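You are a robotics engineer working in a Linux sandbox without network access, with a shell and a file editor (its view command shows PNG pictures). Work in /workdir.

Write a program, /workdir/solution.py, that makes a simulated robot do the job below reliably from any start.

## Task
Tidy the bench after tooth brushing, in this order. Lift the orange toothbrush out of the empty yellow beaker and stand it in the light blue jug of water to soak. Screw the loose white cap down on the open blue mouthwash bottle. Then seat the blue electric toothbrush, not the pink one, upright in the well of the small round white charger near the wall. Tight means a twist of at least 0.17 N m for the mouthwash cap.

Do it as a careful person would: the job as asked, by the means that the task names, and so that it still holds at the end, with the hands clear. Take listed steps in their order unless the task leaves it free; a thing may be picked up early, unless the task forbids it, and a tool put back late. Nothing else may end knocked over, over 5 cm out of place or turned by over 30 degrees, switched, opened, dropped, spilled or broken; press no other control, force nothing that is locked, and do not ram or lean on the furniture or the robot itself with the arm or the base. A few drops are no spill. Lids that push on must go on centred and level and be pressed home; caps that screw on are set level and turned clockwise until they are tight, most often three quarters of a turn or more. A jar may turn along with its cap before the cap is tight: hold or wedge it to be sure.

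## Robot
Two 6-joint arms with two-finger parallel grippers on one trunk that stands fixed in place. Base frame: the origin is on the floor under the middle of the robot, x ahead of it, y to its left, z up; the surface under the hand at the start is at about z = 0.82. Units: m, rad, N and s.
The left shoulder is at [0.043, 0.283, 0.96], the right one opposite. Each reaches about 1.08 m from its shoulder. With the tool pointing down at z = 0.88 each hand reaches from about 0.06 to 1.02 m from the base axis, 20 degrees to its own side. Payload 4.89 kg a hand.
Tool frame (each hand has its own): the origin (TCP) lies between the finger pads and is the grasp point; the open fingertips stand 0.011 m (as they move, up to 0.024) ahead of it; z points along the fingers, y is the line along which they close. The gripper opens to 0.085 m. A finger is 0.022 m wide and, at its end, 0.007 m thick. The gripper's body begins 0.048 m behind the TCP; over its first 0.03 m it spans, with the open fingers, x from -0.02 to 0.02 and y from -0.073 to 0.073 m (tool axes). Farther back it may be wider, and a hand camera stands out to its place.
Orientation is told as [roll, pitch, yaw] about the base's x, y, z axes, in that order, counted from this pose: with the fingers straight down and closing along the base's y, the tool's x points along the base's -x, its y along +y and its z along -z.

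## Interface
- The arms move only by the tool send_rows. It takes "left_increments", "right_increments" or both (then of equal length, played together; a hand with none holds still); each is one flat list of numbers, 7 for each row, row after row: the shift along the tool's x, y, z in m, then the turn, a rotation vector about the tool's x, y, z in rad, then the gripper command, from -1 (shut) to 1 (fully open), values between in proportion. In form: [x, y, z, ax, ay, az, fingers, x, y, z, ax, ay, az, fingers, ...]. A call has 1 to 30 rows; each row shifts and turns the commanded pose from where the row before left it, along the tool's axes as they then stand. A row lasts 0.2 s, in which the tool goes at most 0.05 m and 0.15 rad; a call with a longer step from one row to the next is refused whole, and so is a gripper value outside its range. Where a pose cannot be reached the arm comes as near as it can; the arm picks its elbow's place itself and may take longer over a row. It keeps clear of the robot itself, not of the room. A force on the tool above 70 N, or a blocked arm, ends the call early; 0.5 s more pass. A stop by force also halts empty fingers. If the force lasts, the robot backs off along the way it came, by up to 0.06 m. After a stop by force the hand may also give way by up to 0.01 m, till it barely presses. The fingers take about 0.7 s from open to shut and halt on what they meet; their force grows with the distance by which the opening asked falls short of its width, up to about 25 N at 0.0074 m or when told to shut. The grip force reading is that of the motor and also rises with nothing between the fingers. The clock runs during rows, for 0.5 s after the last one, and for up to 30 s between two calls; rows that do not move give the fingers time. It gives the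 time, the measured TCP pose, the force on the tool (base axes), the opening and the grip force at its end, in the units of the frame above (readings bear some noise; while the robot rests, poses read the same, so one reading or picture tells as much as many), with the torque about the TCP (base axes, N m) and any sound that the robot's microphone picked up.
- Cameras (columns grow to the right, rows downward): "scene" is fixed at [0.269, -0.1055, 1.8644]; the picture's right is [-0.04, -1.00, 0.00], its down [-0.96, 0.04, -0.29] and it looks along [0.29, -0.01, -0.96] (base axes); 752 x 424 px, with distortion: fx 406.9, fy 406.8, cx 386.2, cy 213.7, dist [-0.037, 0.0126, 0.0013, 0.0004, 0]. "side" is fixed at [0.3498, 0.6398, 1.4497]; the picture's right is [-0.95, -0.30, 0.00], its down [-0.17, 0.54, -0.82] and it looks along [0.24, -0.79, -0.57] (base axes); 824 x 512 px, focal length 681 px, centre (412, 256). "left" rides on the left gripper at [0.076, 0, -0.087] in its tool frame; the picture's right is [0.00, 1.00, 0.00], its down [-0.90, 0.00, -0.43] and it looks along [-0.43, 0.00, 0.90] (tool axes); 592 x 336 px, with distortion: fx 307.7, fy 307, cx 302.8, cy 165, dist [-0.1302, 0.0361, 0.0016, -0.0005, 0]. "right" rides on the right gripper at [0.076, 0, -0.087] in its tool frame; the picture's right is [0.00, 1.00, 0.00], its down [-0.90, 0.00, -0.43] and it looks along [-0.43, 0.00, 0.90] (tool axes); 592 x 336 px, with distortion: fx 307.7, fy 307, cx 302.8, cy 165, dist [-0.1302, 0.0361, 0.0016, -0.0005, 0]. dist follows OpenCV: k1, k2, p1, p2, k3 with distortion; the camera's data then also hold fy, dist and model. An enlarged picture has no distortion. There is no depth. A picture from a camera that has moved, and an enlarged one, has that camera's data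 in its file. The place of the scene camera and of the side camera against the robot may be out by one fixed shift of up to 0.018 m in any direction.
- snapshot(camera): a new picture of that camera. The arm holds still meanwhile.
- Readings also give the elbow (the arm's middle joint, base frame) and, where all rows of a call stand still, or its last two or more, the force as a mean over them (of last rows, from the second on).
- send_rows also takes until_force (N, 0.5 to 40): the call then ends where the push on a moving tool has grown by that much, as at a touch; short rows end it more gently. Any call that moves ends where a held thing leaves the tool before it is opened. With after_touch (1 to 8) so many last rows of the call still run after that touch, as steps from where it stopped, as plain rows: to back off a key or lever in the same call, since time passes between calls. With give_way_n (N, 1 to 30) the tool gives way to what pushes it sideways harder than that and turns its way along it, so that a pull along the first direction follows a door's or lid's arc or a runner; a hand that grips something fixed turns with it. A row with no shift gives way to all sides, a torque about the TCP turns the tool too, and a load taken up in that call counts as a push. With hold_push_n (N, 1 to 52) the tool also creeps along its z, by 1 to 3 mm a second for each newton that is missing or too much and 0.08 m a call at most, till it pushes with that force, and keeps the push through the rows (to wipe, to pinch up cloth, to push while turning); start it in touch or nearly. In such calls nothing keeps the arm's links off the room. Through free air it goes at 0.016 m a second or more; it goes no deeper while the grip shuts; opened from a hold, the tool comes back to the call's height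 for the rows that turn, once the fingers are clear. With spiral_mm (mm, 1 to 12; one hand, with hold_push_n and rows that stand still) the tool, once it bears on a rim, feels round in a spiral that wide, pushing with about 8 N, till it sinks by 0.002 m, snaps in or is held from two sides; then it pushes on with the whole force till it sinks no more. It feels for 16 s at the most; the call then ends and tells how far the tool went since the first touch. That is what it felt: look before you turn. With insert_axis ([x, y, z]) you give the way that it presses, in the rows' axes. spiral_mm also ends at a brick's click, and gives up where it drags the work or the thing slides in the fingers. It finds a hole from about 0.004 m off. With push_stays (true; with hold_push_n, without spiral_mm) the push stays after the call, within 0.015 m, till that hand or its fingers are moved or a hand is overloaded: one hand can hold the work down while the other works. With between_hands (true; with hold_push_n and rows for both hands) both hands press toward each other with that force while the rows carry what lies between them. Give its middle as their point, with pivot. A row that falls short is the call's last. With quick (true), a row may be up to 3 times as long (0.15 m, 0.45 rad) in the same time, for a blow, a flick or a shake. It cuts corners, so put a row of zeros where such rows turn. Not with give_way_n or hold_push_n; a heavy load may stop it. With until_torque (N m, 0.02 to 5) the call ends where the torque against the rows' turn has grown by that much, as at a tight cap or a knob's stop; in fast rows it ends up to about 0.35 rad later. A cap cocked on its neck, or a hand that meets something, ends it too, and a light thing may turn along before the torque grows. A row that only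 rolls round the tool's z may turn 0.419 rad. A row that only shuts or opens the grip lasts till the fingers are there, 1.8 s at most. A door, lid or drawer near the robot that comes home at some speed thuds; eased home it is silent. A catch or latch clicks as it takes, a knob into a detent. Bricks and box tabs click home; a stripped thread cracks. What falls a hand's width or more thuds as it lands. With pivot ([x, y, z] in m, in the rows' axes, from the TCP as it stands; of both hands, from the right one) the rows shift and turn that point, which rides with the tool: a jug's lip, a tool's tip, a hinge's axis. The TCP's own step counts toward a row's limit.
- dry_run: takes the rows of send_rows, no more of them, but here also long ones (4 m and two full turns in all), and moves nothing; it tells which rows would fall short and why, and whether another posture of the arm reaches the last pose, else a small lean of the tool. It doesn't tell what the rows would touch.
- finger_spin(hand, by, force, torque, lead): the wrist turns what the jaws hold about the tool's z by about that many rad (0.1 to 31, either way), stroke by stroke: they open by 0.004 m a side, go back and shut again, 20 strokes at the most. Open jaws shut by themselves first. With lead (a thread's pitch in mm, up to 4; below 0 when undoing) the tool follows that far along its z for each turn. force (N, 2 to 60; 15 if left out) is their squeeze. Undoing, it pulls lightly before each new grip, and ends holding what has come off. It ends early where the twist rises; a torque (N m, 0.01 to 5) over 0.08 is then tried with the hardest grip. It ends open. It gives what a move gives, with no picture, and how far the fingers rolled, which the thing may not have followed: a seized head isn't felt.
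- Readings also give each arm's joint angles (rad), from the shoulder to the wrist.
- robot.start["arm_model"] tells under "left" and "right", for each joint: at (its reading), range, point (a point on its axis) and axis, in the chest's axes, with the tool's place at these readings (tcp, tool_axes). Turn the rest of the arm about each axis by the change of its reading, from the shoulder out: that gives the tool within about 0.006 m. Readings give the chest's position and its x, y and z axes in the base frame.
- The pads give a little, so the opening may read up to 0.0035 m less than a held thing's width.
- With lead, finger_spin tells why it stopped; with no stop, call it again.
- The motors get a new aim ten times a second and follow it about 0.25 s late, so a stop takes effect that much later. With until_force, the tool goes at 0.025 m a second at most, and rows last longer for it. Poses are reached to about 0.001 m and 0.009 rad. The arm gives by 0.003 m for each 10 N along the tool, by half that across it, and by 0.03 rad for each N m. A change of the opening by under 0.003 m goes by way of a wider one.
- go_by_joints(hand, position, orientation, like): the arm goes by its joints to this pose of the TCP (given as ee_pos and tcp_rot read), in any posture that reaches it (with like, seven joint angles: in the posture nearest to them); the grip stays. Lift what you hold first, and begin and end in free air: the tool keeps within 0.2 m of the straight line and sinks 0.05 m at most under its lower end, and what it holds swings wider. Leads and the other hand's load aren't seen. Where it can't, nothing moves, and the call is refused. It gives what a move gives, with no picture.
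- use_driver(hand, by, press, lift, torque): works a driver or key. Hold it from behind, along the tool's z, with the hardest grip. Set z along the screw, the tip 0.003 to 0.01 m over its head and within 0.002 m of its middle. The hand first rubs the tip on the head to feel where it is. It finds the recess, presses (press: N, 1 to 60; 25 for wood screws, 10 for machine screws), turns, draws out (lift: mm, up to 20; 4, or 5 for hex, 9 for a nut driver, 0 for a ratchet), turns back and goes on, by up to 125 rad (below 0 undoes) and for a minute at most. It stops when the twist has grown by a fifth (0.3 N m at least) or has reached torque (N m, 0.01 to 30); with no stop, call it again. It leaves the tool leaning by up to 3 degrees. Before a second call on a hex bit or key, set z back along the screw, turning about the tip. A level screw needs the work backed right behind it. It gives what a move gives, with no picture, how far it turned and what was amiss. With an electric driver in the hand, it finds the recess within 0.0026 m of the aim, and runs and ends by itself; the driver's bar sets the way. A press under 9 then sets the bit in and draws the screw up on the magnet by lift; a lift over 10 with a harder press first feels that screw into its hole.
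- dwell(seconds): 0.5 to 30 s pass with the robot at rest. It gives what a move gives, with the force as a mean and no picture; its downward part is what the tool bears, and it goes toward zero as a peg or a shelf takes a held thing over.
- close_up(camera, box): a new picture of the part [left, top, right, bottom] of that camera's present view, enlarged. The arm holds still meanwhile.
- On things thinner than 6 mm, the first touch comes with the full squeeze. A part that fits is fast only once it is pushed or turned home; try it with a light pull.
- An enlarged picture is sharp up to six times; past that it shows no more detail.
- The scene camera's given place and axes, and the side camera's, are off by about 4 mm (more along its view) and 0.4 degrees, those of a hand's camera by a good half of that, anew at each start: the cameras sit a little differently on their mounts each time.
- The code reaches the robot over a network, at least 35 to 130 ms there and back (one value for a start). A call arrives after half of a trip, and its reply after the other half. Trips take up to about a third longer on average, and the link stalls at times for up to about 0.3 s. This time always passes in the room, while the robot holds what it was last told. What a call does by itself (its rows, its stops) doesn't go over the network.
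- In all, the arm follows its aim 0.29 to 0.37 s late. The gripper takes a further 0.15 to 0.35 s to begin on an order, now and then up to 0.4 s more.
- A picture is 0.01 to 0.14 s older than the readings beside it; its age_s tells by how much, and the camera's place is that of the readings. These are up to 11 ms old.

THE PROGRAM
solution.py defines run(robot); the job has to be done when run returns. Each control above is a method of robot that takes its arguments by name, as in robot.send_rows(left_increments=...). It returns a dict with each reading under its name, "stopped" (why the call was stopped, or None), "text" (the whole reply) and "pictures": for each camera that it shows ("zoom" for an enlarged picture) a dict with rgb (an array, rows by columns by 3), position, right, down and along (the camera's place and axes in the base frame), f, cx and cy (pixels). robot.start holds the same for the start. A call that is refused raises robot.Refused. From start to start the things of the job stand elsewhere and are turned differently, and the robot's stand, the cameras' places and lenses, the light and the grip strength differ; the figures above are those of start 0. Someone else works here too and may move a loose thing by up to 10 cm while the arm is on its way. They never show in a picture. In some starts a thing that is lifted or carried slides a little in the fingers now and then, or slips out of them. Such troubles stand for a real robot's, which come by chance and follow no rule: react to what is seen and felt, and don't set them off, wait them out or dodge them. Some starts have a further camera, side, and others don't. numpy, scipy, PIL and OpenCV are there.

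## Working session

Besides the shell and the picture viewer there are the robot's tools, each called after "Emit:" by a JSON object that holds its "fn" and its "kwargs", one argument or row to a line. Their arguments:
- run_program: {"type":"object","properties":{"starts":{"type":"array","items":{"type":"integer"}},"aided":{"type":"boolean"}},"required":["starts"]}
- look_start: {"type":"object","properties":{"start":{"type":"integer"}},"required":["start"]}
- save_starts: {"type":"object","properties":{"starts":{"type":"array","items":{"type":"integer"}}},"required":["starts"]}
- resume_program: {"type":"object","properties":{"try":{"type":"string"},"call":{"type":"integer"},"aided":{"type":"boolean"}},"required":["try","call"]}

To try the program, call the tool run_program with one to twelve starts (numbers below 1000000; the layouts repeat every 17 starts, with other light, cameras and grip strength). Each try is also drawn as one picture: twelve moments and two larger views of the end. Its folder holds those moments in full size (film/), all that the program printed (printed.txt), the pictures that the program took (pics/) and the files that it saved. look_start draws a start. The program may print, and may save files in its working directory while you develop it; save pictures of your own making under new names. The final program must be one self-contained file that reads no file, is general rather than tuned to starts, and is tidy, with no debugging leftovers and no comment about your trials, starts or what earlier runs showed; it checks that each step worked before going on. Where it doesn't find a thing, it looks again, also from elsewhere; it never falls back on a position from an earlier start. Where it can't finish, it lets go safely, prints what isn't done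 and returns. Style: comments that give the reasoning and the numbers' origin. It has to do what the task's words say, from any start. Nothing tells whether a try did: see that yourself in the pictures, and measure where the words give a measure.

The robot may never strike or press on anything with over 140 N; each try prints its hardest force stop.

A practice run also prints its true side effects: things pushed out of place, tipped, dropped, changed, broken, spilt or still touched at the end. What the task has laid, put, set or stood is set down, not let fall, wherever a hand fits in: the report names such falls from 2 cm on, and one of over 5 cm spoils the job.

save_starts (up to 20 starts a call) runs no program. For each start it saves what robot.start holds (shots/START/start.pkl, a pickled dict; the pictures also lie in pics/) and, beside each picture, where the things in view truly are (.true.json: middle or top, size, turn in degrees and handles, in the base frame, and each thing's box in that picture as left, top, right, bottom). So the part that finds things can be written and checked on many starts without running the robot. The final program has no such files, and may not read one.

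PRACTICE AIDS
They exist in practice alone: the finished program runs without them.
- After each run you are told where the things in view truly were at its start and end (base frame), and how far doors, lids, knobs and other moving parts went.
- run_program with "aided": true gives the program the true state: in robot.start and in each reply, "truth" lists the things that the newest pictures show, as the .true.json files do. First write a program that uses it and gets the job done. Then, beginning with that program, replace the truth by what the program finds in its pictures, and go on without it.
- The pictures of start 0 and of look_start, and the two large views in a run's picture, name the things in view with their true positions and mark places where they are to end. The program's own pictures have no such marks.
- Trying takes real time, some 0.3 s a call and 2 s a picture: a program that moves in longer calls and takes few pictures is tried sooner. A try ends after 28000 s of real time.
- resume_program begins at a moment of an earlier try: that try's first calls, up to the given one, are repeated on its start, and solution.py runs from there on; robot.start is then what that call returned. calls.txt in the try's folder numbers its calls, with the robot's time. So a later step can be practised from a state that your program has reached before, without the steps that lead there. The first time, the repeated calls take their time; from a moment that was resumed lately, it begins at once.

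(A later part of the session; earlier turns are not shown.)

```bash
cd /workdir && cat dev/p3_sight.py
```

```text
# ---------------------------------------------------------------------------
# Looking
# ---------------------------------------------------------------------------
HEADINGS = deg(np.arange(-180, 180, 15))


class Sight:
    """Takes the cameras where they see, and keeps the room's map up to date."""

    def __init__(self, link, room, arms):
        self.link, self.room, self.arms = link, room, arms
        self.spots = {}             # for each thing, where it may be, the likeliest first

    def picture(self, arm, spot=None, extent=None):
        """A picture from where the arm stands, enlarged on `extent` around `spot` if that is given."""
        box, balls = None, np.vstack([arm.balls, arm.other.balls])
        if spot is not None:
            lens, eye = self.link.robot.start['pictures'][arm.name], arm.to_base(CAMERA_AT)
            balls = balls[np.linalg.norm(balls[:, :3] - eye, axis=1) < np.linalg.norm(spot - eye)]
            local = (spot - eye) @ camera_axes(arm.pose)
            flat = local[:2] / local[2]
            middle = [lens['cx'], lens['cy']] + lens['f'] * flat * (1 + lens['dist'][0] * flat @ flat)
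            size = np.array(lens['rgb'].shape[1::-1])
            # Enlarging shows no more detail past six times.
            half = size * max(1.15 * lens['f'] * extent / local[2] / size[1], 1 / 12)
            if half[1] < size[1] / 2.5:
                middle = middle.clip(half, size - half)
                box = np.round([*(middle - half), *(middle + half)]).astype(int).tolist()
        if box:
            picture = self.link.call('close_up', camera=arm.name, box=box)['pictures']['zoom']
        else:
            picture = self.link.call('snapshot', camera=arm.name)['pictures'][arm.name]
        #DBG
        LOG.append(dict(arm=arm.name, picture=picture, balls=balls, spot=spot, pose=arm.pose, mount=arm.mount, tint=arm.tint, truth=dict(TRUTH), by=[f.name for f in __import__('traceback').extract_stack()[-5:-1]], t=self.link.readings['t']))
        #END
        return View(picture, arm, balls)

    # ----- the whole bench -----
    def sweep(self, arm):
        """Two rows of views over the arm's half of the bench, and two with the hand turned."""
        def shot(x, y, z, yaw, slant):
            arm.travel(view_pose(np.array([x, y * arm.side, z]), 0, deg(yaw), deg(slant)))
            return self.picture(arm)
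        arm.other.park()
        arm.park()
        # From 0.5 m up, a row over the front of the bench and one over its middle see all
        # of it, up to the wall. Steps of 0.08 m keep neighbours alike enough to match.
        stations = np.arange(0.48, -0.01, -0.08)
        front = [shot(0.3, y, 1.33, 0, 22) for y in stations]
        back = [shot(0.58, y, 1.33, 0, 33) for y in stations[::-1]]
        turned = [shot(0.45, y, 1.28, yaw * arm.side, 15) for y, yaw in ((0.4, -70), (0.15, 70))]
        return front, back, turned

    def survey(self, things):
        """Look over the whole bench, find the things roughly, and map the rest."""
        views, points = [], []
        for arm in self.arms[::-1]:
            front, back, turned = self.sweep(arm)
            if arm.tint is None:
                arm.tint, arm.mount = bench_tint(front), calibrate(front[1::2] + turned)
            views += front[::2] + back[::2] + turned
            points += [surface_points(front), surface_points(back)]
        points = np.vstack(points)
        self.room.reset(points)

        def solid(disc, spot):      # a true disc has points at its own height, and few above
            heights = points[np.hypot(*(points - spot)[:, :2].T) < disc.radius + 0.008, 2] - disc.height
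            return np.sum(np.abs(heights) < 0.007) > max(50, np.sum(heights > 0.02))
        whole = np.array([0.65, 0.0]), (0.45, 0.7)
        for thing in things:
            if isinstance(thing, Disc):
                spots = [spot for spot in find_discs(views, thing, *whole) if solid(thing, spot)][:3]
                if spots:
                    self.room.stand(thing, spots[0])
            else:
                line = find_rod(views, thing, *whole, 0.004, self.blue_things())
                spots = [] if line is None else [line.at(np.mean(thing.coloured))]
            self.spots[thing.name] = spots
            #DBG
            print('  survey', thing.name, [(s.round(3).tolist(), SCORES.get(tuple(s))) for s in self.spots[thing.name]], truth(thing.name))
            #END
        self.room.chart()
        #DBG
        print('  wall', self.room.wall); LOG.append(dict(points=points.astype(np.float32)))
        #END

    def blue_things(self):
        """The posts of the things whose colour is near that of the electric brush."""
        return [post for disc in (JUG, MOUTH) for post in self.room.posts.get(disc.name, [])[:1]]

    def known(self, thing):
        if not self.spots.get(thing.name):
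            raise Trouble(f'the {thing.name} is not to be seen')
        return self.spots[thing.name][0]

    def nearest_arm(self, thing):
        return self.arms[int(self.known(thing)[1] < 0)]

    # ----- one thing -----
    def approach(self, arm, thing, spot, radius, distance, wish):
        """Aim the camera at the spot from about that distance, with a clear view of `radius` around it.

        `wish` scores the lines of sight: 1 outweighs a narrow place, or a view that is partly hidden.
        """
        arm.asked = FULL_OPEN
        choices = np.array(list(itertools.product(distance + np.array([0, 0.06, 0.13, 0.22]), HEADINGS,
                                                  deg([4, 14, 24, 34, 44, 56, 68]))))
        poses = np.array([view_pose(spot, *choice) for choice in choices])
        sights = camera_axes(poses)[:, :, 2]
        scores = wish(sights) - 1.5 * (choices[:, 0] - distance)
        scores -= 0.03 * np.abs(wrap(poses[:, 3] - arm.pose[3])) + 0.1 * np.linalg.norm(poses[:, :3] - arm.pose[:3], axis=1)
        shares = np.linspace(0.1, 0.85, 25)[:, None]
        cones = np.concatenate([spot - shares * (choices[:, :1] * sights)[:, None],
                                np.broadcast_to(radius * (1 - shares), (len(poses), len(shares), 1))], 2)
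        hidden = np.minimum(self.room.gap(cones, (thing.name, 'bench')), gap_to_balls(cones, arm.other.balls))
        gaps = arm.gaps(poses)
        scores += 20 * gaps.clip(max=0.03) + 40 * hidden.clip(max=0.002)
        # A mere look is not worth a narrow passage.
        arm.travel_to_best(poses, np.where(gaps > 0.018, scores, -np.inf), narrow=0.012)

    @staticmethod
    def new_side(spot, slant, earlier):
        """The wish for a view slanted so many degrees off plumb, and well away from the earlier ones."""
        def wish(sights):
            between = [np.arccos((sights @ unit(spot - view.position)).clip(-1, 1)) for view in earlier]
            return (-0.4 * np.abs(np.arccos(-sights[:, 2]) - deg(slant))
                    - sum(3 * (deg(1.3 * slant) - angle).clip(0) for angle in between))
        return wish

    def spot_disc(self, arm, disc, guess):
        """The disc as seen from where the arm stands: the view, and its centre or None.

        It is first sought where it was, then as far off as someone may have moved it.
        """
        disc = disc._replace(height=guess[2])
        for extent in (0.012, 0.115):
            view = self.picture(arm, guess, disc.radius + extent)
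            for spot in find_discs([view], disc, guess, extent)[:2]:
                if extent > 0.1 or apart(spot, guess) > 0.008:
                    view = self.picture(arm, spot, disc.radius + 0.012)
                centre = fit_disc(view, disc, spot)
                if centre is not None:
                    return view, centre
        return view, None

    def disc(self, arm, disc):
        """The disc's centre, from two enlarged pictures taken from different sides."""
        for rank, guess in enumerate(self.spots.get(disc.name, [])):
            tried, sightings = [], []
            for _ in range(2 if rank else 4):
                self.approach(arm, disc, guess, disc.radius, 0.2 + 2 * disc.radius,
                              self.new_side(guess, 8 if disc is JUG else 20, tried))
                view, centre = self.spot_disc(arm, disc, guess)
                tried.append(view)
                if centre is None:
                    continue
                for other_view, other_centre in sightings:
                    spot, miss = crossing([other_view, view], [other_centre, centre])
                    #DBG
                    print('  disc', disc.name, arm.name, spot, 'miss', round(miss * 1000, 2), truth(disc.name))
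                    #END
                    if miss < 0.001 + disc.radius / 30 and abs(spot[2] - disc.height) < 0.003 + disc.radius / 4:
                        return self.note(disc, spot)
                sightings.append((view, centre))
                guess = centre
        raise Trouble(f'the {disc.name} is not to be seen')

    def note(self, disc, spot):
        self.spots[disc.name] = [spot]
        self.room.stand(disc, spot)
        return spot

    def disc_stays(self, arm, disc):
        """Whether the disc is still where it was; one slanting view is good to about 2 mm."""
        known = self.known(disc)
        centre = self.spot_disc(arm, disc, known)[1]
        #DBG
        print('  stays', disc.name, centre, known, truth(disc.name))
        #END
        if centre is not None and apart(centre, known) > 0.003 + disc.radius / 10:
            self.note(disc, centre)
            return False
        return centre is not None

    def other_sees(self, arm, disc):
        """Whether the other hand, looking past this one, sees the disc still where it was."""
        self.approach(arm.other, disc, self.known(disc), disc.radius, 0.25, self.new_side(self.known(disc), 25, []))
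        return self.disc_stays(arm.other, disc)

    def rod_stays(self, arm, rod, line):
        """Whether the hand, about to grip, sees the brush still where it was."""
        view, ends = self.picture(arm), line.at(rod.coloured)
        normal = mid_plane(view, rod.colour, rod.radius, *ends, 0.008)
        #DBG
        print('  stays', rod.name, normal is not None and (ends - view.position) @ normal, slide_rod([view], rod, line)[0].foot - line.foot, truth(rod.name))
        #END
        return (normal is not None and np.abs((ends - view.position) @ normal).max() < 0.004
                and np.linalg.norm(slide_rod([view], rod, line)[0].foot - line.foot) < 0.01)

    def rod(self, arm, rod):
        """Where a brush stands or lies, from three sides whose views agree."""
        guess, views = self.known(rod), []
        while len(views) < 6:
            self.approach(arm, rod, guess + 0.02 * UP, 0.005, 0.28, self.new_side(guess, 40, views[-3:]))
            views.append(self.picture(arm))
            for pair in itertools.combinations(views[-4:-1], 2):
                line = locate_rod([*pair, views[-1]], rod, guess, self.blue_things())
                if line:
                    #DBG
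                    print('  rod', rod.name, line.at([0, rod.length / 2, rod.length]).ravel(), truth(rod.name))
                    #END
                    self.spots[rod.name] = [line.at(np.mean(rod.coloured))]
                    self.room.lay(rod, line)
                    self.room.chart()
                    return line
        raise Trouble(f'the {rod.name} is not to be seen')

    def rim_shows(self, arm, disc, rod):
        """Whether the brush's colour shows inside the disc's rim, seen from above."""
        rim = self.known(disc)
        self.approach(arm, disc, rim, disc.radius, 0.3, self.new_side(rim, 4, []))
        view, grid = self.picture(arm, rim, disc.radius + 0.02), Grid(rim, disc.radius, 0.001)
        inside = np.linalg.norm(grid.point(*np.indices(grid.size)) - rim, axis=2) < disc.radius
        area = np.sum(view.on(grid, view.shows(rod.colour.paled))[inside]) * grid.cell ** 2
        #DBG
        print('  in rim', round(area * 1e6), truth(rod.name))
        #END
        return area > np.pi * rod.radius ** 2 / 2       # even end on, it shows twice as much

    def rod_at_hand(self, arm, rod, line):
        """Where a brush is that should be on `line`, at the hand: it can slide and pivot between the pads.

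        The hand's own camera looks along those pads and cannot tell, so the other hand looks from the side.
        """
        closing, middle, own, tried = arm.axes[:, 1], line.at(np.mean(rod.coloured)), self.picture(arm), []
        for _ in range(3):
            self.approach(arm.other, rod, middle, 0.02, 0.3,
                          lambda sights: 1.5 * np.abs(sights @ closing) + self.new_side(middle, 20, tried)(sights))
            tried.append(self.picture(arm.other, middle, 0.13))
            for pivot in deg([0, 25, -25, 50, -50]):
                axis = turn(closing, pivot) @ line.axis
                found = fit_rod([own, tried[-1]], rod, Line(line.at(rod.grip) + rod.grip * axis, axis), 0.045)
                # Whatever else has the colour does not pass between the pads.
                if found and np.linalg.norm(np.cross(found.foot - line.at(rod.grip), found.axis)) < 0.018:
                    found = slide_rod(tried[-1:], rod, found, rod.radius / 2)[0]
                    #DBG
                    print('  held', rod.name, 'foot moved', (found.foot - line.foot) * 1000, 'turned', np.degrees(angle_about(closing, line.axis, found.axis)).round(1), 'mid', found.at(rod.length / 2), truth(rod.name))
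                    #END
                    return found
        raise Trouble(f'the {rod.name} is not to be seen at the hand')
```

```bash
cd /workdir && cat dev/p4_job.py
```

```text
# ---------------------------------------------------------------------------
# The job
# ---------------------------------------------------------------------------
ENOUGH = 0.018          # a gap at which a grip is as good as one in the open
HOVER = 0.07            # a brush waits this far over a rim, so that its foot and the rim can be seen
JUG_DEPTH, WELL_DEPTH = 0.146, 0.026
BOTTLE_RADIUS = 0.022
SHUT_CAP = CAP._replace(name='bottle', height=BENCH + 0.112, outline=MOUTH.outline)
CAP_WIDTHS = 0.025, 0.033
OVER_CAP = 0.011        # the TCP over the cap's top: the pads then cover 13 of its 18 mm
# Side holds on the bottle as (height, pitch): camera underneath, or on top. Both
# keep the hand just off the bench and its pads below the bottle's shoulder.
HOLDS = ((BENCH + 0.053, deg(58)), (BENCH + 0.05, deg(-70)))
STROKE = 5              # steps of HEADINGS, 75 degrees: more would swing the hand into the other
PROOF = 0.2             # N m; the job asks for 0.17, and the wrists read to about 0.03
TIGHT = 0.23            # the twist at which a stroke ends, since it eases a little at rest


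def side_holds(spot):
    """Each side hold from each heading. The bottle's axis lies 0.01 m ahead of the TCP, where the pads are."""
    return np.array([make_pose([*spot[:2], height] - 0.01 * np.sign(pitch) * heading(yaw), yaw, pitch)
                     for height, pitch in HOLDS for yaw in HEADINGS])


def top_grips(spot, top):
    """The grip from above, at each heading, on a cap whose top is at that height."""
    return np.array([make_pose([*spot[:2], top + OVER_CAP], yaw, 0) for yaw in HEADINGS])


def bottle_balls(spot):
    return beads([*spot[:2], BENCH + 0.01], [*spot[:2], MOUTH.height - 0.015], BOTTLE_RADIUS)


def placings(held, foot, lean, yaws):
    """Poses that bring a brush's foot to `foot`, leaning so far away from the hand; `held` is in the tool frame."""
    poses = np.array([make_pose(foot, yaw, np.arctan2(held.axis[0], held.axis[2]) - lean) for yaw in yaws])
    return shifted(poses, -tool_axes(poses) @ held.foot)


class Job:
    def __init__(self, robot):
        self.link, self.room = Link(robot), Room()
        self.arms = left, right = Arm('left', self.link, self.room), Arm('right', self.link, self.room)
        left.other, right.other = right, left
        self.sight = Sight(self.link, self.room, self.arms)
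        self.openings = {}      # for each hand that holds something, the opening that it came with
        self.put_back = {}      # and how it would put the thing back
        self.capped = False

    def survey(self):
        self.sight.survey([JUG, *([SHUT_CAP] if self.capped else [MOUTH, CAP]), WELL, ORANGE, ELECTRIC])

    # ----- gripping -----
    def take(self, arm, name, widths, load, put_back):
        """Shut the fingers, and check by their opening that they hold the thing."""
        self.openings[arm], self.put_back[arm] = arm.asked, functools.partial(put_back, arm, arm.pose)
        width = arm.set_fingers(0)
        if not widths[0] < width < widths[1]:
            self.release(arm)
            raise Trouble(f'the fingers shut to {width:.3f} m, so they missed the {name}')
        arm.bear(load)
        self.room.posts.pop(name, None)
        #DBG
        WATCH[arm] = [name, None]
        #END

    def release(self, arm):
        """Open, and draw back along the fingers."""
        #DBG
        WATCH.pop(arm, None)
        #END
        arm.set_fingers(self.openings.pop(arm))
        arm.load = None
        arm.move(backed(arm.pose, 0.06), step=0.015)

    @staticmethod
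    def set_down(arm, pose):
        """Lower what the hand holds till it bears: where it was taken or, with no way there, right here."""
        if arm.miss(pose) > 0.002:
            arm.try_travel(raised(pose, 0.06), narrow=0)
            arm.feel_down(arm.pose[2] - BENCH, 2)

    def recover(self):
        """Put back what the hands still hold, the last taken first, and lift them clear."""
        for arm in [*reversed(self.openings)]:
            if arm.width < 0.003:                       # it has slipped out
                arm.load = None
                del self.openings[arm]
            else:
                with reporting('Could not put it back'):
                    self.put_back[arm]()
                with reporting('Could not draw back'):
                    self.release(arm)
        for arm in self.arms:
            with reporting('Could not rise'):
                arm.rise()

    # ----- the two brushes -----
    def stances(self, arm, rod, disc, held, floor):
        """Poses that stand the brush on `floor`, and the gap at each; `held` is in the tool frame."""
        poses = placings(held, floor, deg(rod.lean), deg(np.arange(-180, 180, 3)))
        hovering = raised(poses, disc.height + HOVER - floor[2])
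        gaps = np.minimum(arm.entry_gaps(poses, rod.opening, (disc.name, rod.name, 'arm', 'load')),
                          arm.gaps(hovering, rod.opening, (rod.name, 'arm', 'load')))
        return poses, gaps

    def plan_grip(self, arm, rod, disc, line, floor):
        """The clearest grip on the brush from which it can also be stood on `floor`."""
        dip, best = np.arcsin(-line.axis[2]), (0, None)
        # The brush best crosses the pads' middle, 0.008 m ahead of the TCP; nearer the tips needs less room.
        for (rank, angle), (ahead, merit) in itertools.product(enumerate(deg(rod.angles)), ((0.008, 1), (0.013, 0.55))):
            # The fingers close square to the brush, with the camera on the side of its foot.
            pitch = angle + dip - np.pi / 2
            yaws = deg(np.arange(-180, 180, 7.5)) if dip > deg(85) else [wrap(bearing(line.axis) + np.pi)]
            poses = np.array([backed(make_pose(line.at(rod.grip), yaw, pitch), ahead) for yaw in yaws])
            # On the bench, the pads' lowest corner must stay 2 mm above it.
            corner = poses[0, 2] - fingertip(0) * np.cos(pitch) - 0.011 * abs(np.sin(pitch))
            poses[:, 2] += max(0, BENCH + 0.002 - corner)
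            gaps = arm.entry_gaps(poses, rod.opening, (rod.name,))
            grip = poses[np.argmax(gaps)]
            standing = self.stances(arm, rod, disc, line.seen_from(grip), floor)[1]
            gap = min(gaps.max(), standing.max(), ENOUGH)
            #DBG
            print('    grip', ahead, np.degrees(grip[3:]).round(), gaps.max().round(3), 'stand', standing.max().round(3))
            #END
            if gap > NARROW and gap * merit * 0.8 ** rank > best[0]:
                best = gap * merit * 0.8 ** rank, grip
        if best[1] is None:
            raise Trouble(f'there is no room to take the {rod.name} to the {disc.name}')
        return best[1]

    def pick_brush(self, arm, rod, line, disc, floor):
        """Grip the brush and lift it clear; returns where it is in the tool frame."""
        grip = self.plan_grip(arm, rod, disc, line, floor)
        arm.asked = rod.opening
        arm.travel(backed(grip, 0.06))
        if not self.sight.rod_stays(arm, rod, line):
            raise Trouble(f'the {rod.name} has been moved')
        arm.move(grip, step=0.015)
        arm.settle(grip)
        self.take(arm, rod.name, (rod.radius, 2 * rod.radius + 0.004), line.balls(rod), self.set_down)
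        held = line.seen_from(arm.pose)
        arm.move(raised(grip, 0.06), step=0.012)
        return held

    def stand_brush(self, arm, rod, line, disc, depth):
        """Take a brush and stand it `depth` below the rim of the jug or the charger; returns where it is left."""
        floor = self.sight.known(disc) - depth * UP
        held = self.pick_brush(arm, rod, line, disc, floor)
        waiting, measured = arm.pose, False
        for _ in range(8):
            poses, gaps = self.stances(arm, rod, disc, held, floor)
            # The other hand sees the brush best if the fingers close along the line toward that arm.
            facing = np.abs(tool_axes(poses)[:, :, 1] @ unit(arm.other.linkage.points[0] - floor))
            scores = gaps.clip(max=0.025) * (1 + 0.5 * facing - 0.1 * np.abs(wrap(poses[:, 3] - arm.pose[3])))
            # It is lowered by touch, so any gap at all will do once it is in the hand.
            scores[gaps <= 0] = -np.inf
            above, best = raised(poses, depth + HOVER), np.argmax(scores)
            # After a large correction the brush is measured once more before it goes down.
            if not (measured and gaps[best] > 0 and arm.miss(above[best]) < disc.radius / 2):
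                arm.travel_to_best(above, scores)
            elif self.lower_brush(arm, poses[best], depth):
                left_at = held.placed(arm.pose)
                self.room.posts[rod.name] = [(*floor[:2], disc.radius + 0.02 * bool(rod.lean), floor[2] + rod.length)]
                self.release(arm)
                return left_at
            measured = self.sight.other_sees(arm, disc)
            if measured:
                held = self.sight.rod_at_hand(arm, rod, held.placed(arm.pose)).seen_from(arm.pose)
                arm.bear(held.placed(arm.pose).balls(rod))
                as_found = placings(held, line.foot, np.arccos(-line.axis[2]), waiting[3:4])[0]
                self.put_back[arm] = functools.partial(self.set_down, arm, as_found)
            else:
                arm.other.park()
                arm.travel(waiting)
                floor = self.sight.disc(arm.other, disc) - depth * UP
            arm.other.park()
        raise Trouble(f'the {rod.name} would not go into the {disc.name}')

    def lower_brush(self, arm, stance, depth):
        """Lower the brush till it stands; if it lands on anything but the floor, lift it again."""
        arm.settle(raised(stance, depth + HOVER - 0.02))
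        stopped = arm.follow([raised(stance, min(depth + 0.01, 0.03))], step=0.005, until_force=3)
        stopped = stopped or arm.feel_down(arm.pose[2] - stance[2] + 0.018, 2.5)
        #DBG
        print('  short by', arm.pose[2] - stance[2], arm.read('ft_force'), arm.width)
        #END
        # Half the depth of the well tells its floor from its rim.
        if stopped and arm.pose[2] - stance[2] < WELL_DEPTH / 2:
            return True
        arm.move(raised(arm.pose, stance[2] + depth + HOVER - arm.pose[2]), step=0.012)
        return False

    def soak_brush(self):
        arm = self.sight.nearest_arm(JUG)
        arm.other.park()
        self.sight.disc(arm, JUG)
        if not self.sight.rim_shows(arm, JUG, ORANGE):
            self.stand_brush(arm, ORANGE, self.sight.rod(arm, ORANGE), JUG, JUG_DEPTH)
            if not self.sight.rim_shows(arm, JUG, ORANGE):
                raise Trouble('the orange toothbrush does not show in the jug')

    def dock_brush(self):
        def seated(line):
            # The well leaves the handle 2.5 mm of play, and line and rim are each known to 1.5 mm.
            off = np.linalg.norm(np.cross(self.sight.known(WELL) - line.foot, line.axis))
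            #DBG
            print('  seated', round(off * 1000, 1), np.degrees(np.arccos(min(1, -line.axis[2]))).round(1), truth(ELECTRIC.name))
            #END
            return off < 0.0055 and -line.axis[2] > np.cos(deg(6))
        arm = self.sight.nearest_arm(WELL)
        arm.other.park()
        self.sight.disc(arm, WELL)
        line = self.sight.rod(arm, ELECTRIC)
        if not seated(line):
            line = self.stand_brush(arm, ELECTRIC, line, WELL, WELL_DEPTH)
            if not seated(self.sight.rod_at_hand(arm, ELECTRIC, line)):
                raise Trouble('the electric toothbrush does not stand upright in the well')

    # ----- the cap -----
    def stroke_gaps(self, turner, spot, skip=(), **options):
        """For each heading, the least gap in a stroke on the cap that begins there."""
        poses = top_grips(spot, SHUT_CAP.height)
        gaps = np.minimum(*(turner.gaps(raised(poses, by), 0.04, ('bottle', 'cap', *skip), **options) for by in (0, 0.06)))
        # A stroke must not cross the wrist's stop, where the last joint's angle jumps.
        roll = turner.linkage.solve(poses)[0][:, 5]
        return np.where(np.abs(roll - np.roll(roll, STROKE)) < np.pi,
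                        np.min([np.roll(gaps, k) for k in range(STROKE + 1)], 0), -1)

    def plan_hold(self, mouth, cap):
        """Which hand holds the bottle, and where it brings it so that the other can pick and turn the cap.

        The plan with the widest least gap wins, a carry of 0.1 m costing as much as 5 mm
        of gap; most often none is needed. Returns the holder, its pose before and after
        the carry, and the yaw at which the strokes begin.
        """
        grips, best = side_holds(mouth), (NARROW - 0.015, None)
        entries = {arm: arm.entry_gaps(grips, 0.07, ('bottle', 'arm')).clip(max=ENOUGH) for arm in self.arms}
        swings = np.abs(wrap(grips[:, None, 3] - grips[:, 3])) + 9 * (grips[:, None, 4] != grips[:, 4])
        shifts = np.array(list(itertools.product(np.arange(-10, 11) * 0.025, np.arange(-10, 11) * 0.025, [0])))
        for shift in sorted(shifts, key=np.linalg.norm):
            spot, toll = mouth + shift, 0.05 * np.linalg.norm(shift)
            # The bench is known to reach as far forward as the bottle and the cap stand.
            if ENOUGH - toll <= best[0] or spot[0] < min(mouth[0], cap[0]) - 0.001:
                continue
            path = self.room.gap(np.array([bottle_balls(p) for p in np.linspace(mouth, spot, 20)]), ('bottle', 'bench'))
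            if path.min() < min(0.012, path[0] - 0.001):
                continue
            ends = side_holds(spot)
            for holder in self.arms:
                alone = min(entries[holder].max(), self.stroke_gaps(holder.other, spot, ('arm',)).max())
                if alone < max(NARROW, best[0] + toll):
                    continue
                bounds = np.minimum.outer(entries[holder], holder.gaps(ends, 2 * BOTTLE_RADIUS, ('bottle', 'arm')))
                bounds = np.where(swings < deg(80), bounds.clip(max=alone), -1)
                # The holder's wrist is least in the way on the side away from the other arm.
                facing = tool_axes(ends)[:, :, 2] @ unit(holder.other.linkage.points[0] - spot)
                tolls = toll + 0.003 * swings + 0.004 * (0.3 - facing).clip(0)
                for i, j in zip(*np.unravel_index(np.argsort(tolls - bounds, None)[:12], bounds.shape)):
                    if bounds[i, j] < max(NARROW, best[0] + tolls[i, j] + 0.0005):
                        break
                    way = holder.linkage.unwound(np.array([grips[i], ends[j]]))
                    others = holder.body_at(tuple(ends[j]), 2 * BOTTLE_RADIUS)
                    strokes = self.stroke_gaps(holder.other, spot, other=others)
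                    picks = holder.other.entry_gaps(top_grips(cap, CAP.height), 0.045, ('bottle', 'cap'),
                                                    other=np.vstack([others, bottle_balls(spot) + [0, 0, 0, 0.006]]))
                    gap = min(bounds[i, j], strokes.max(), picks.max(),
                              holder.gaps(dense(way, 0.02, 0.15), 2 * BOTTLE_RADIUS, ('bottle', 'arm')).min())
                    if gap > NARROW and gap - tolls[i, j] > best[0]:
                        best = gap - tolls[i, j], (holder, way, HEADINGS[np.argmax(strokes)])
                        #DBG
                        print('    plan', holder.name, shift[:2], np.degrees(way[:, 3:]).ravel().round(), 'bound %.3f strokes %.3f picks %.3f gap %.3f' % (bounds[i, j], strokes.max(), picks.max(), gap))
                        #END
        if best[1] is None:
            raise Trouble('there is no room to hold the bottle and turn its cap')
        return best[1]

    def carry_bottle(self, holder, goal):
        """Along the bench, 4 mm above it: an open bottle must have nowhere to fall."""
        if holder.miss(goal) > 0.01:
            holder.other.park()
            holder.move(raised(holder.pose, 0.004), raised(goal, 0.004), step=0.01, swing=0.07)
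            holder.feel_down(0.008, 2)
            # Let go for a moment, so that it stands flat on the bench whatever it did in the fingers.
            holder.set_fingers(0.055)
            holder.settle(goal)
            holder.set_fingers(0)

    def pick_cap(self, turner, first):
        cap = self.sight.disc(turner, CAP)
        grips = top_grips(cap, CAP.height)
        gaps = turner.entry_gaps(grips, 0.045, ('cap',))
        scores = np.where(gaps > 0.002, gaps.clip(max=0.03) - 0.002 * np.abs(wrap(HEADINGS - first)), -np.inf)
        turner.asked = 0.045
        grip = grips[turner.travel_to_best(raised(grips, 0.06), scores)]
        if not self.sight.disc_stays(turner, CAP):
            raise Trouble('the cap has been moved')
        turner.move(grip, step=0.015)
        turner.settle(grip)
        self.take(turner, 'cap', CAP_WIDTHS, np.array([[*cap[:2], CAP.height - 0.006, CAP.radius]]), self.set_down)
        turner.move(raised(grip, 0.03), step=0.012)

    #DBG
    def probe(self, arm, tag):
        self.sight.picture(arm, arm.to_base([0, 0, OVER_CAP]), 0.03); t = truth('cap')
        print('  cap', tag, t, t and arm.to_tool(t[0]), arm.width, truth('bottle'))
    #END

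    def set_cap(self, turner, start):
        """Set the cap over the neck; `start` is the hand's pose on a cap that is screwed down."""
        on_rim = raised(start, MOUTH.height + CAP.height - BENCH - SHUT_CAP.height)
        turner.travel(raised(on_rim, 0.03))
        turner.move(raised(on_rim, 0.012))
        turner.settle(raised(on_rim, 0.012))
        #DBG
        self.probe(turner, 'over')
        #END
        turner.feel_down(0.03, 2.5)
        # The cap has under 1 mm of play on the neck, so it often lands on the rim, 11 mm above the thread.
        touch = turner.pose[2]
        if touch > on_rim[2] - 0.007:
            turner.send([np.zeros(6)] * 3, hold_push_n=8, spiral_mm=4)
        #DBG
        self.probe(turner, 'set'); print('  touch', touch - on_rim[2], 'sank', touch - turner.pose[2], turner.pose - start)
        #END
        if turner.pose[2] > max(touch, on_rim[2]) - 0.007 or turner.width < CAP_WIDTHS[0]:
            turner.move(raised(turner.pose, 0.03), step=0.012)
            raise Trouble('the cap would not go over the neck')

    def tighten(self, turner, start):
        """Turn the cap clockwise, stroke by stroke, till it bears the twist that makes it tight."""
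        put_back, self.put_back[turner] = self.put_back[turner], lambda: None    # now it is best left on the neck
        start = make_pose([*turner.pose[:2], start[2]], *start[3:])
        for _ in range(12):                             # 2.5 turns; the thread has about one
            stopped = turner.send([[0, 0, 0, 0, 0, deg(7.5)]] * 2 * STROKE, hold_push_n=5, until_torque=TIGHT)['stopped']
            if stopped:
                self.link.call('dwell', seconds=0.5)
            #DBG
            print('  stroke', np.degrees(wrap(start[3] - turner.pose[3])).round(), turner.pose[:3] - start[:3], turner.read('ft_force'), turner.read('torque')[2], turner.other.read('torque')[2])
            #END
            # What one wrist gives, the other takes.
            if stopped and abs(turner.read('torque')[2] - turner.other.read('torque')[2]) / 2 > PROOF:
                break
            # The hand creeps down as it pushes; each stroke begins no lower than on a shut cap.
            regrip = raised(start, max(turner.pose[2] - start[2], 0))
            turner.set_fingers(0.04)
            turner.move(regrip)
            turner.settle(regrip)
            if not CAP_WIDTHS[0] < turner.set_fingers(0) < CAP_WIDTHS[1]:
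                raise Trouble('the cap is no longer on the neck')
        else:
            stopped = None
        # A cap that has only jammed on the neck comes off at a light pull; one in its thread does not.
        z = turner.pose[2]
        fast = turner.follow([raised(turner.pose, 0.008)], step=0.001, until_force=5)
        #DBG
        print('  pull', turner.pose[2] - z, turner.read('ft_force'), turner.read('torque')[2], truth('cap'))
        #END
        if not fast:
            self.put_back[turner] = put_back
            turner.move(raised(turner.pose, 0.03), step=0.012)
            raise Trouble('the cap did not take the thread')
        if not stopped:
            raise Trouble('the cap does not get tight')

    def cap_bottle(self):
        if self.capped:
            return
        looker = self.sight.nearest_arm(MOUTH)
        looker.other.park()
        mouth = self.sight.disc(looker, MOUTH)
        #DBG
        t0 = time.process_time()
        #END
        holder, (home, work), first = self.plan_hold(mouth, self.sight.known(CAP))
        turner = holder.other
        #DBG
        print('  hold', holder.name, home[:3], np.degrees(home[3:]), work[:3], np.degrees(work[3:]), 'first', np.degrees(first), 'time', round(time.process_time() - t0, 1))
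        #END
        turner.park()
        holder.asked = 0.07
        holder.travel(backed(home, 0.06))
        if not self.sight.other_sees(holder, MOUTH):
            raise Trouble('the bottle has been moved')
        turner.park()
        holder.move(home, step=0.012)
        self.take(holder, 'bottle', (0.039, 0.047), bottle_balls(mouth), self.carry_bottle)
        neck = holder.to_tool(mouth)
        self.carry_bottle(holder, work)
        self.sight.note(MOUTH, holder.to_base(neck))
        start = make_pose([*self.sight.disc(turner, MOUTH)[:2], SHUT_CAP.height + OVER_CAP], first, 0)
        self.pick_cap(turner, first)
        self.set_cap(turner, start)
        self.tighten(turner, start)
        self.capped = True
        self.release(turner)
        self.carry_bottle(holder, home)
        self.sight.note(MOUTH, holder.to_base(neck))
        self.release(holder)


@contextlib.contextmanager
def reporting(what):
    """Print a trouble instead of passing it on."""
    try:
        yield
    except Trouble as trouble:
        print(f'{what}: {trouble}.')


def run(robot):
    #DBG
    import sys; stdout, sys.stdout = sys.stdout, open('dbg.txt', 'w', buffering=1)
    try:
        run_(robot)
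    finally:
        dump(); sys.stdout = stdout
        print(''.join(l[:110].rstrip() + '\n' for l in open('dbg.txt') if l[0] != ' ' or l.startswith('  SLID')))


def run_(robot):
    #END
    job, surveyed, undone = Job(robot), False, []
    for step, aim in ((job.soak_brush, 'standing the orange toothbrush in the jug'),
                      (job.cap_bottle, 'screwing the cap down on the mouthwash bottle'),
                      (job.dock_brush, 'seating the electric toothbrush in its charger')):
        for _ in range(4):
            with reporting(f'Trouble in {aim}'):
                if not surveyed:
                    job.survey()
                surveyed = False
                step()
                surveyed = True
                #DBG
                print('DONE', step.__name__, job.link.readings['t'], round(time.process_time()))
                #END
                break
            # Something may have been moved or dropped, so the next attempt begins with a new survey.
            #DBG
            for a in job.arms: job.sight.picture(a)
            #END
            job.recover()
        else:
            undone.append(aim)
    for arm in job.arms:
        with reporting('Could not park'):
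            arm.park()
    print('Not done: ' + '; '.join(undone) + '.' if undone else 'The bench is tidy.')
```

```bash
cd /workdir && cat tools/pr.sh; cat tools/lg.py; cat tools/off2.py; ls runs/016_start23; grep -n -E "survey|Trouble|Could|DONE|disc |fit charger|stopped|wall" runs/016_start23/dbg.txt | cut -c1-230 | head -100
```

```text
#!/bin/bash
# pr.sh RUN [WIDTH]: the debug text without the survey
f=/workdir/runs/$1/dbg.txt; [ -f $f ] || f=/workdir/runs/$1/printed.txt
grep -v -E 'travel to \[ ?0\.(371|667) .* 1\.|travel to \[ 0.35 -0.6|travel to \[0.35 0.6|^  File|^    [~^a-z].*[~^]$|mid_plane|fit_rod|     fit |   rod .* len|calibrate' $f | cut -c1-${2:-200}
"""lg.py RUN PATTERN [COLS WIDTH]: montage of logged pictures whose callers match"""
import sys,pickle,re,numpy as np
sys.path.insert(0,'/workdir/tools');from mont import mont
ims=[];labs=[]
for run in sys.argv[1].split(','):
    log=pickle.load(open(f'/workdir/runs/{run}/log.pkl','rb'))
    for i,e in enumerate(log):
        if 'picture' in e and re.search(sys.argv[2],f"#{i} "+' '.join(e['by'])):
            ims.append(np.ascontiguousarray(np.asarray(e['picture']['rgb'])[...,2::-1]));labs.append(f"{run[-7:]} #{i} {e['arm'][0]} {e['by'][-1]} t{e['t']:.0f}")
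print(len(ims));mont(ims[:24],int(sys.argv[3]) if len(sys.argv)>3 else 3,'/workdir/m.png',int(sys.argv[4]) if len(sys.argv)>4 else 520,labs)
import pickle,sys,time,re,os
os.environ.setdefault('OMP_NUM_THREADS','1')
src=''.join(open(f'/workdir/dev/{n}.py').read() for n in('p1_motion','dbg','p1b_things','p2_vision','p3_sight','p4_job'))
exec(compile(src,'dev','exec'))
def load(run):
    """job rebuilt from the first survey of a run"""
    log=pickle.load(open(f'/workdir/runs/{run}/log.pkl','rb'))
    n=int(run.split('start')[1])%17
    class Rb:
        start=pickle.load(open(f'/workdir/shots/{n}/start.pkl','rb'));Refused=KeyError
    job=Job(Rb);job.link.readings=dict(Rb.start)
    for a in job.arms:
        e=[e for e in log if e.get('arm')==a.name][-1];a.mount,a.tint=e['mount'],e['tint']
    return job,log
def view_of(job,e):
    return View(e['picture'],job.arms[e['arm']=='right'],e['balls'])
def put(job,arm,pose,width=.085):
    r=job.link.readings;r[f'{arm.name}_ee_pos']=pose[:3];r[f'{arm.name}_width']=width
    r[f'{arm.name}_tcp_rot']=Rotation.from_matrix(tool_axes(pose)@FINGERS_DOWN).as_euler('xyz')
calls.txt
dbg.txt
film
film.png
log.pkl
pics
printed.txt
solution.py
38:  survey jug [([0.44, -0.485, 0.97], 0.8)] ([0.444, -0.49, 0.824], 30.0, None)
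39:  survey bottle [([0.461, 0.37, 0.928], 0.99), ([0.908, 0.654, 0.928], 0.31)] ([0.461, 0.37, 0.874], 112.0, 0)
40:  survey cap [([0.419, 0.08, 0.838], 0.95), ([0.7, 0.583, 0.838], 0.83)] ([0.42, 0.08, 0.829], -90.0, 0)
41:  survey charger [([0.978, 0.132, 0.86], 0.69), ([1.014, -0.39, 0.86], 0.66)] ([0.976, 0.134, 0.837], 34.0, None)
43:  survey orange toothbrush [([0.449, -0.037, 0.915], None)] ([0.45, -0.072, 0.918], -90.0, 0)
45:  survey electric toothbrush [([0.719, 0.2, 0.899], None)] ([0.72, 0.2, 0.941], -90.0, 0)
46:  wall 1.0470623762089593
52:  disc jug right [ 0.4444 -0.4904  0.9687] miss 0.09 ([0.444, -0.49, 0.824], 30.0, None)
87:   stopped: stopped in row 30 (right hand): the force on the tool changed by as much as was asked; the commanded pose now lies on the row's line, as far along as 
91:DONE soak_brush 209.7 39
97:  disc bottle left [0.4611 0.3701 0.928 ] miss 0.02 ([0.461, 0.37, 0.874], 112.0, 0)
107:   stopped: stopped in row 7 (left hand): the force on the tool changed by as much as was asked; the commanded pose now lies on the row's line, as far along as th
112:  disc bottle right [0.4614 0.3155 0.9282] miss 0.05 ([0.461, 0.316, 0.874], 112.0, 0)
117:  disc cap right [0.4203 0.0799 0.8363] miss 0.1 ([0.42, 0.08, 0.829], -90.0, 0)
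123:   stopped: stopped in row 13 (right hand): the force on the tool changed by as much as was asked; the commanded pose now lies on the row's line, as far along as 
124:   stopped: stopped in row 3 (right hand): it sank and bears again, or is held from two sides; the commanded pose is now the measured one
130:   stopped: stopped in row 6 (right hand): the torque grew by the amount asked; the commanded pose is now the measured one
132:   stopped: stopped in row 6 (right hand): the force on the tool changed by as much as was asked; the commanded pose now lies on the row's line, as far along as t
135:   stopped: stopped in row 5 (left hand): the force on the tool changed by as much as was asked; the commanded pose now lies on the row's line, as far along as th
136:DONE cap_bottle 375.9 46
138:     fit charger [0.9802 0.1306 0.0177] on 65 of 90
140:     fit charger [0.9805 0.134  0.0181] on 58 of 90
141:  disc charger left [0.9765 0.1328 0.8644] miss 0.0 ([0.976, 0.134, 0.837], 34.0, None)
167:     fit charger [1.0086 0.1766 0.0158] on 22 of 89
168:     fit charger [1.0063 0.0877 0.017 ] on 24 of 87
173:     fit charger [0.9775 0.1334 0.0175] on 49 of 90
175:     fit charger [1.0089 0.1768 0.0152] on 22 of 86
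176:     fit charger [1.0079 0.0891 0.0151] on 21 of 84
178:     fit charger [0.9774 0.1335 0.0174] on 52 of 90
179:  disc charger right [0.9773 0.1334 0.8646] miss 0.02 ([0.976, 0.134, 0.837], 34.0, None)
183:     fit charger [1.0065 0.1182 0.0152] on 21 of 84
184:     fit charger [1.0085 0.1794 0.0162] on 25 of 90
185:     fit charger [1.0089 0.0895 0.0151] on 29 of 83
190:     fit charger [0.9772 0.1322 0.0178] on 44 of 88
192:     fit charger [1.0066 0.1298 0.0168] on 16 of 79
193:     fit charger [1.008  0.1762 0.015 ] on 30 of 84
194:     fit charger [1.0111 0.2472 0.0169] on 14 of 59
196:     fit charger [0.9772 0.1337 0.0173] on 51 of 90
197:  disc charger right [0.9756 0.1323 0.8661] miss 0.6 ([0.976, 0.134, 0.837], 34.0, None)
201:     fit charger [1.0075 0.1766 0.0162] on 26 of 89
202:     fit charger [1.0083 0.0879 0.0162] on 22 of 85
207:     fit charger [0.975  0.132  0.0174] on 41 of 90
209:     fit charger [1.004  0.147  0.0161] on 19 of 86
210:     fit charger [1.0094 0.0904 0.0153] on 23 of 83
211:     fit charger [1.006  0.1728 0.0152] on 32 of 86
213:     fit charger [0.9759 0.1327 0.0172] on 47 of 90
214:  disc charger right [0.9764 0.1327 0.8653] miss 0.32 ([0.976, 0.134, 0.837], 34.0, None)
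218:     fit charger [1.0044 0.1187 0.0161] on 21 of 78
219:     fit charger [1.0091 0.1775 0.0158] on 17 of 86
220:     fit charger [1.0057 0.0886 0.0172] on 25 of 85
225:     fit charger [0.9765 0.1323 0.0177] on 40 of 90
227:     fit charger [1.0048 0.1475 0.0164] on 22 of 85
228:     fit charger [1.0074 0.1746 0.0153] on 30 of 87
229:     fit charger [1.0082 0.0874 0.0146] on 24 of 84
231:     fit charger [0.9763 0.1331 0.0172] on 49 of 90
232:  disc charger right [0.9753 0.1322 0.8664] miss 0.37 ([0.976, 0.134, 0.837], 34.0, None)
236:     fit charger [1.0069 0.1746 0.0156] on 21 of 89
237:     fit charger [1.0069 0.0888 0.0152] on 22 of 84
242:     fit charger [0.9752 0.1321 0.0177] on 52 of 90
244:     fit charger [0.9955 0.245  0.0154] on 16 of 74
245:     fit charger [1.0068 0.175  0.0169] on 20 of 80
247:     fit charger [1.0039 0.0548 0.0159] on 26 of 79
248:     fit charger [1.0081 0.1505 0.0164] on 16 of 73
250:     fit charger [0.9476 0.2324 0.0176] on 24 of 54
251:     fit charger [0.961  0.1755 0.0167] on 20 of 88
252:Trouble in seating the electric toothbrush in its charger: the charger is not to be seen.
254:   stopped: stopped in row 23 (left hand): the force on the tool changed by as much as was asked; the commanded pose now lies on the row's line, as far along as t
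290:  survey jug [([0.438, -0.484, 0.97], 0.61)] ([0.444, -0.49, 0.824], 30.0, None)
291:  survey bottle [([0.458, 0.365, 0.932], 0.87)] ([0.46, 0.366, 0.874], 113.0, 0)
292:  survey charger [([0.978, 0.132, 0.86], 0.68), ([1.015, -0.39, 0.86], 0.65)] ([0.976, 0.134, 0.837], 34.0, None)
293:  survey orange toothbrush [] ([0.452, -0.488, 0.909], -140.0, 63)
295:  survey electric toothbrush [([0.717, 0.2, 0.898], None)] ([0.718, 0.2, 0.941], -90.0, 0)
296:  wall 1.0467407554303918
298:     fit charger [0.9802 0.1307 0.0177] on 66 of 90
300:     fit charger [0.9806 0.1342 0.0181] on 54 of 90
301:  disc charger left [0.9764 0.1329 0.8646] miss 0.0 ([0.976, 0.134, 0.837], 34.0, None)
327:     fit charger [1.01   0.1796 0.015 ] on 31 of 84
328:     fit charger [1.0091 0.0909 0.0153] on 23 of 85
333:     fit charger [0.9765 0.1321 0.0176] on 57 of 90
335:     fit charger [1.0093 0.1759 0.0166] on 25 of 77
336:     fit charger [1.029  0.1314 0.016 ] on 19 of 82
338:     fit charger [1.0051 0.0569 0.0155] on 24 of 76
339:     fit charger [1.0101 0.1537 0.0163] on 18 of 75
341:     fit charger [0.9787 0.1351 0.0164] on 38 of 58
342:  disc charger right [0.9743 0.1327 0.8666] miss 1.14 ([0.976, 0.134, 0.837], 34.0, None)
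346:     fit charger [1.0056 0.1715 0.0155] on 26 of 90
347:     fit charger [1.0088 0.0913 0.0162] on 14 of 80
352:     fit charger [0.9749 0.1324 0.0177] on 54 of 90
354:     fit charger [1.0043 0.1782 0.0173] on 18 of 77
355:     fit charger [0.9951 0.2474 0.0166] on 19 of 72
357:     fit charger [1.0036 0.0555 0.016 ] on 27 of 74
358:     fit charger [1.0105 0.1543 0.0156] on 25 of 69
360:     fit charger [0.9465 0.2325 0.0177] on 20 of 62
361:     fit charger [0.9603 0.174  0.0168] on 34 of 84
362:  disc charger right [1.0002 0.1587 0.8446] miss 20.12 ([0.976, 0.134, 0.837], 34.0, None)
363:Trouble in seating the electric toothbrush in its charger: the charger is not to be seen.
365:   stopped: stopped in row 23 (left hand): the force on the tool changed by as much as was asked; the commanded pose now lies on the row's line, as far along as t
401:  survey jug [([0.438, -0.485, 0.97], 0.61)] ([0.444, -0.49, 0.824], 30.0, None)
402:  survey bottle [([0.458, 0.365, 0.932], 0.86)] ([0.46, 0.366, 0.874], 113.0, 0)
403:  survey charger [([0.978, 0.132, 0.86], 0.7), ([1.016, -0.39, 0.86], 0.63)] ([0.976, 0.134, 0.837], 34.0, None)
```

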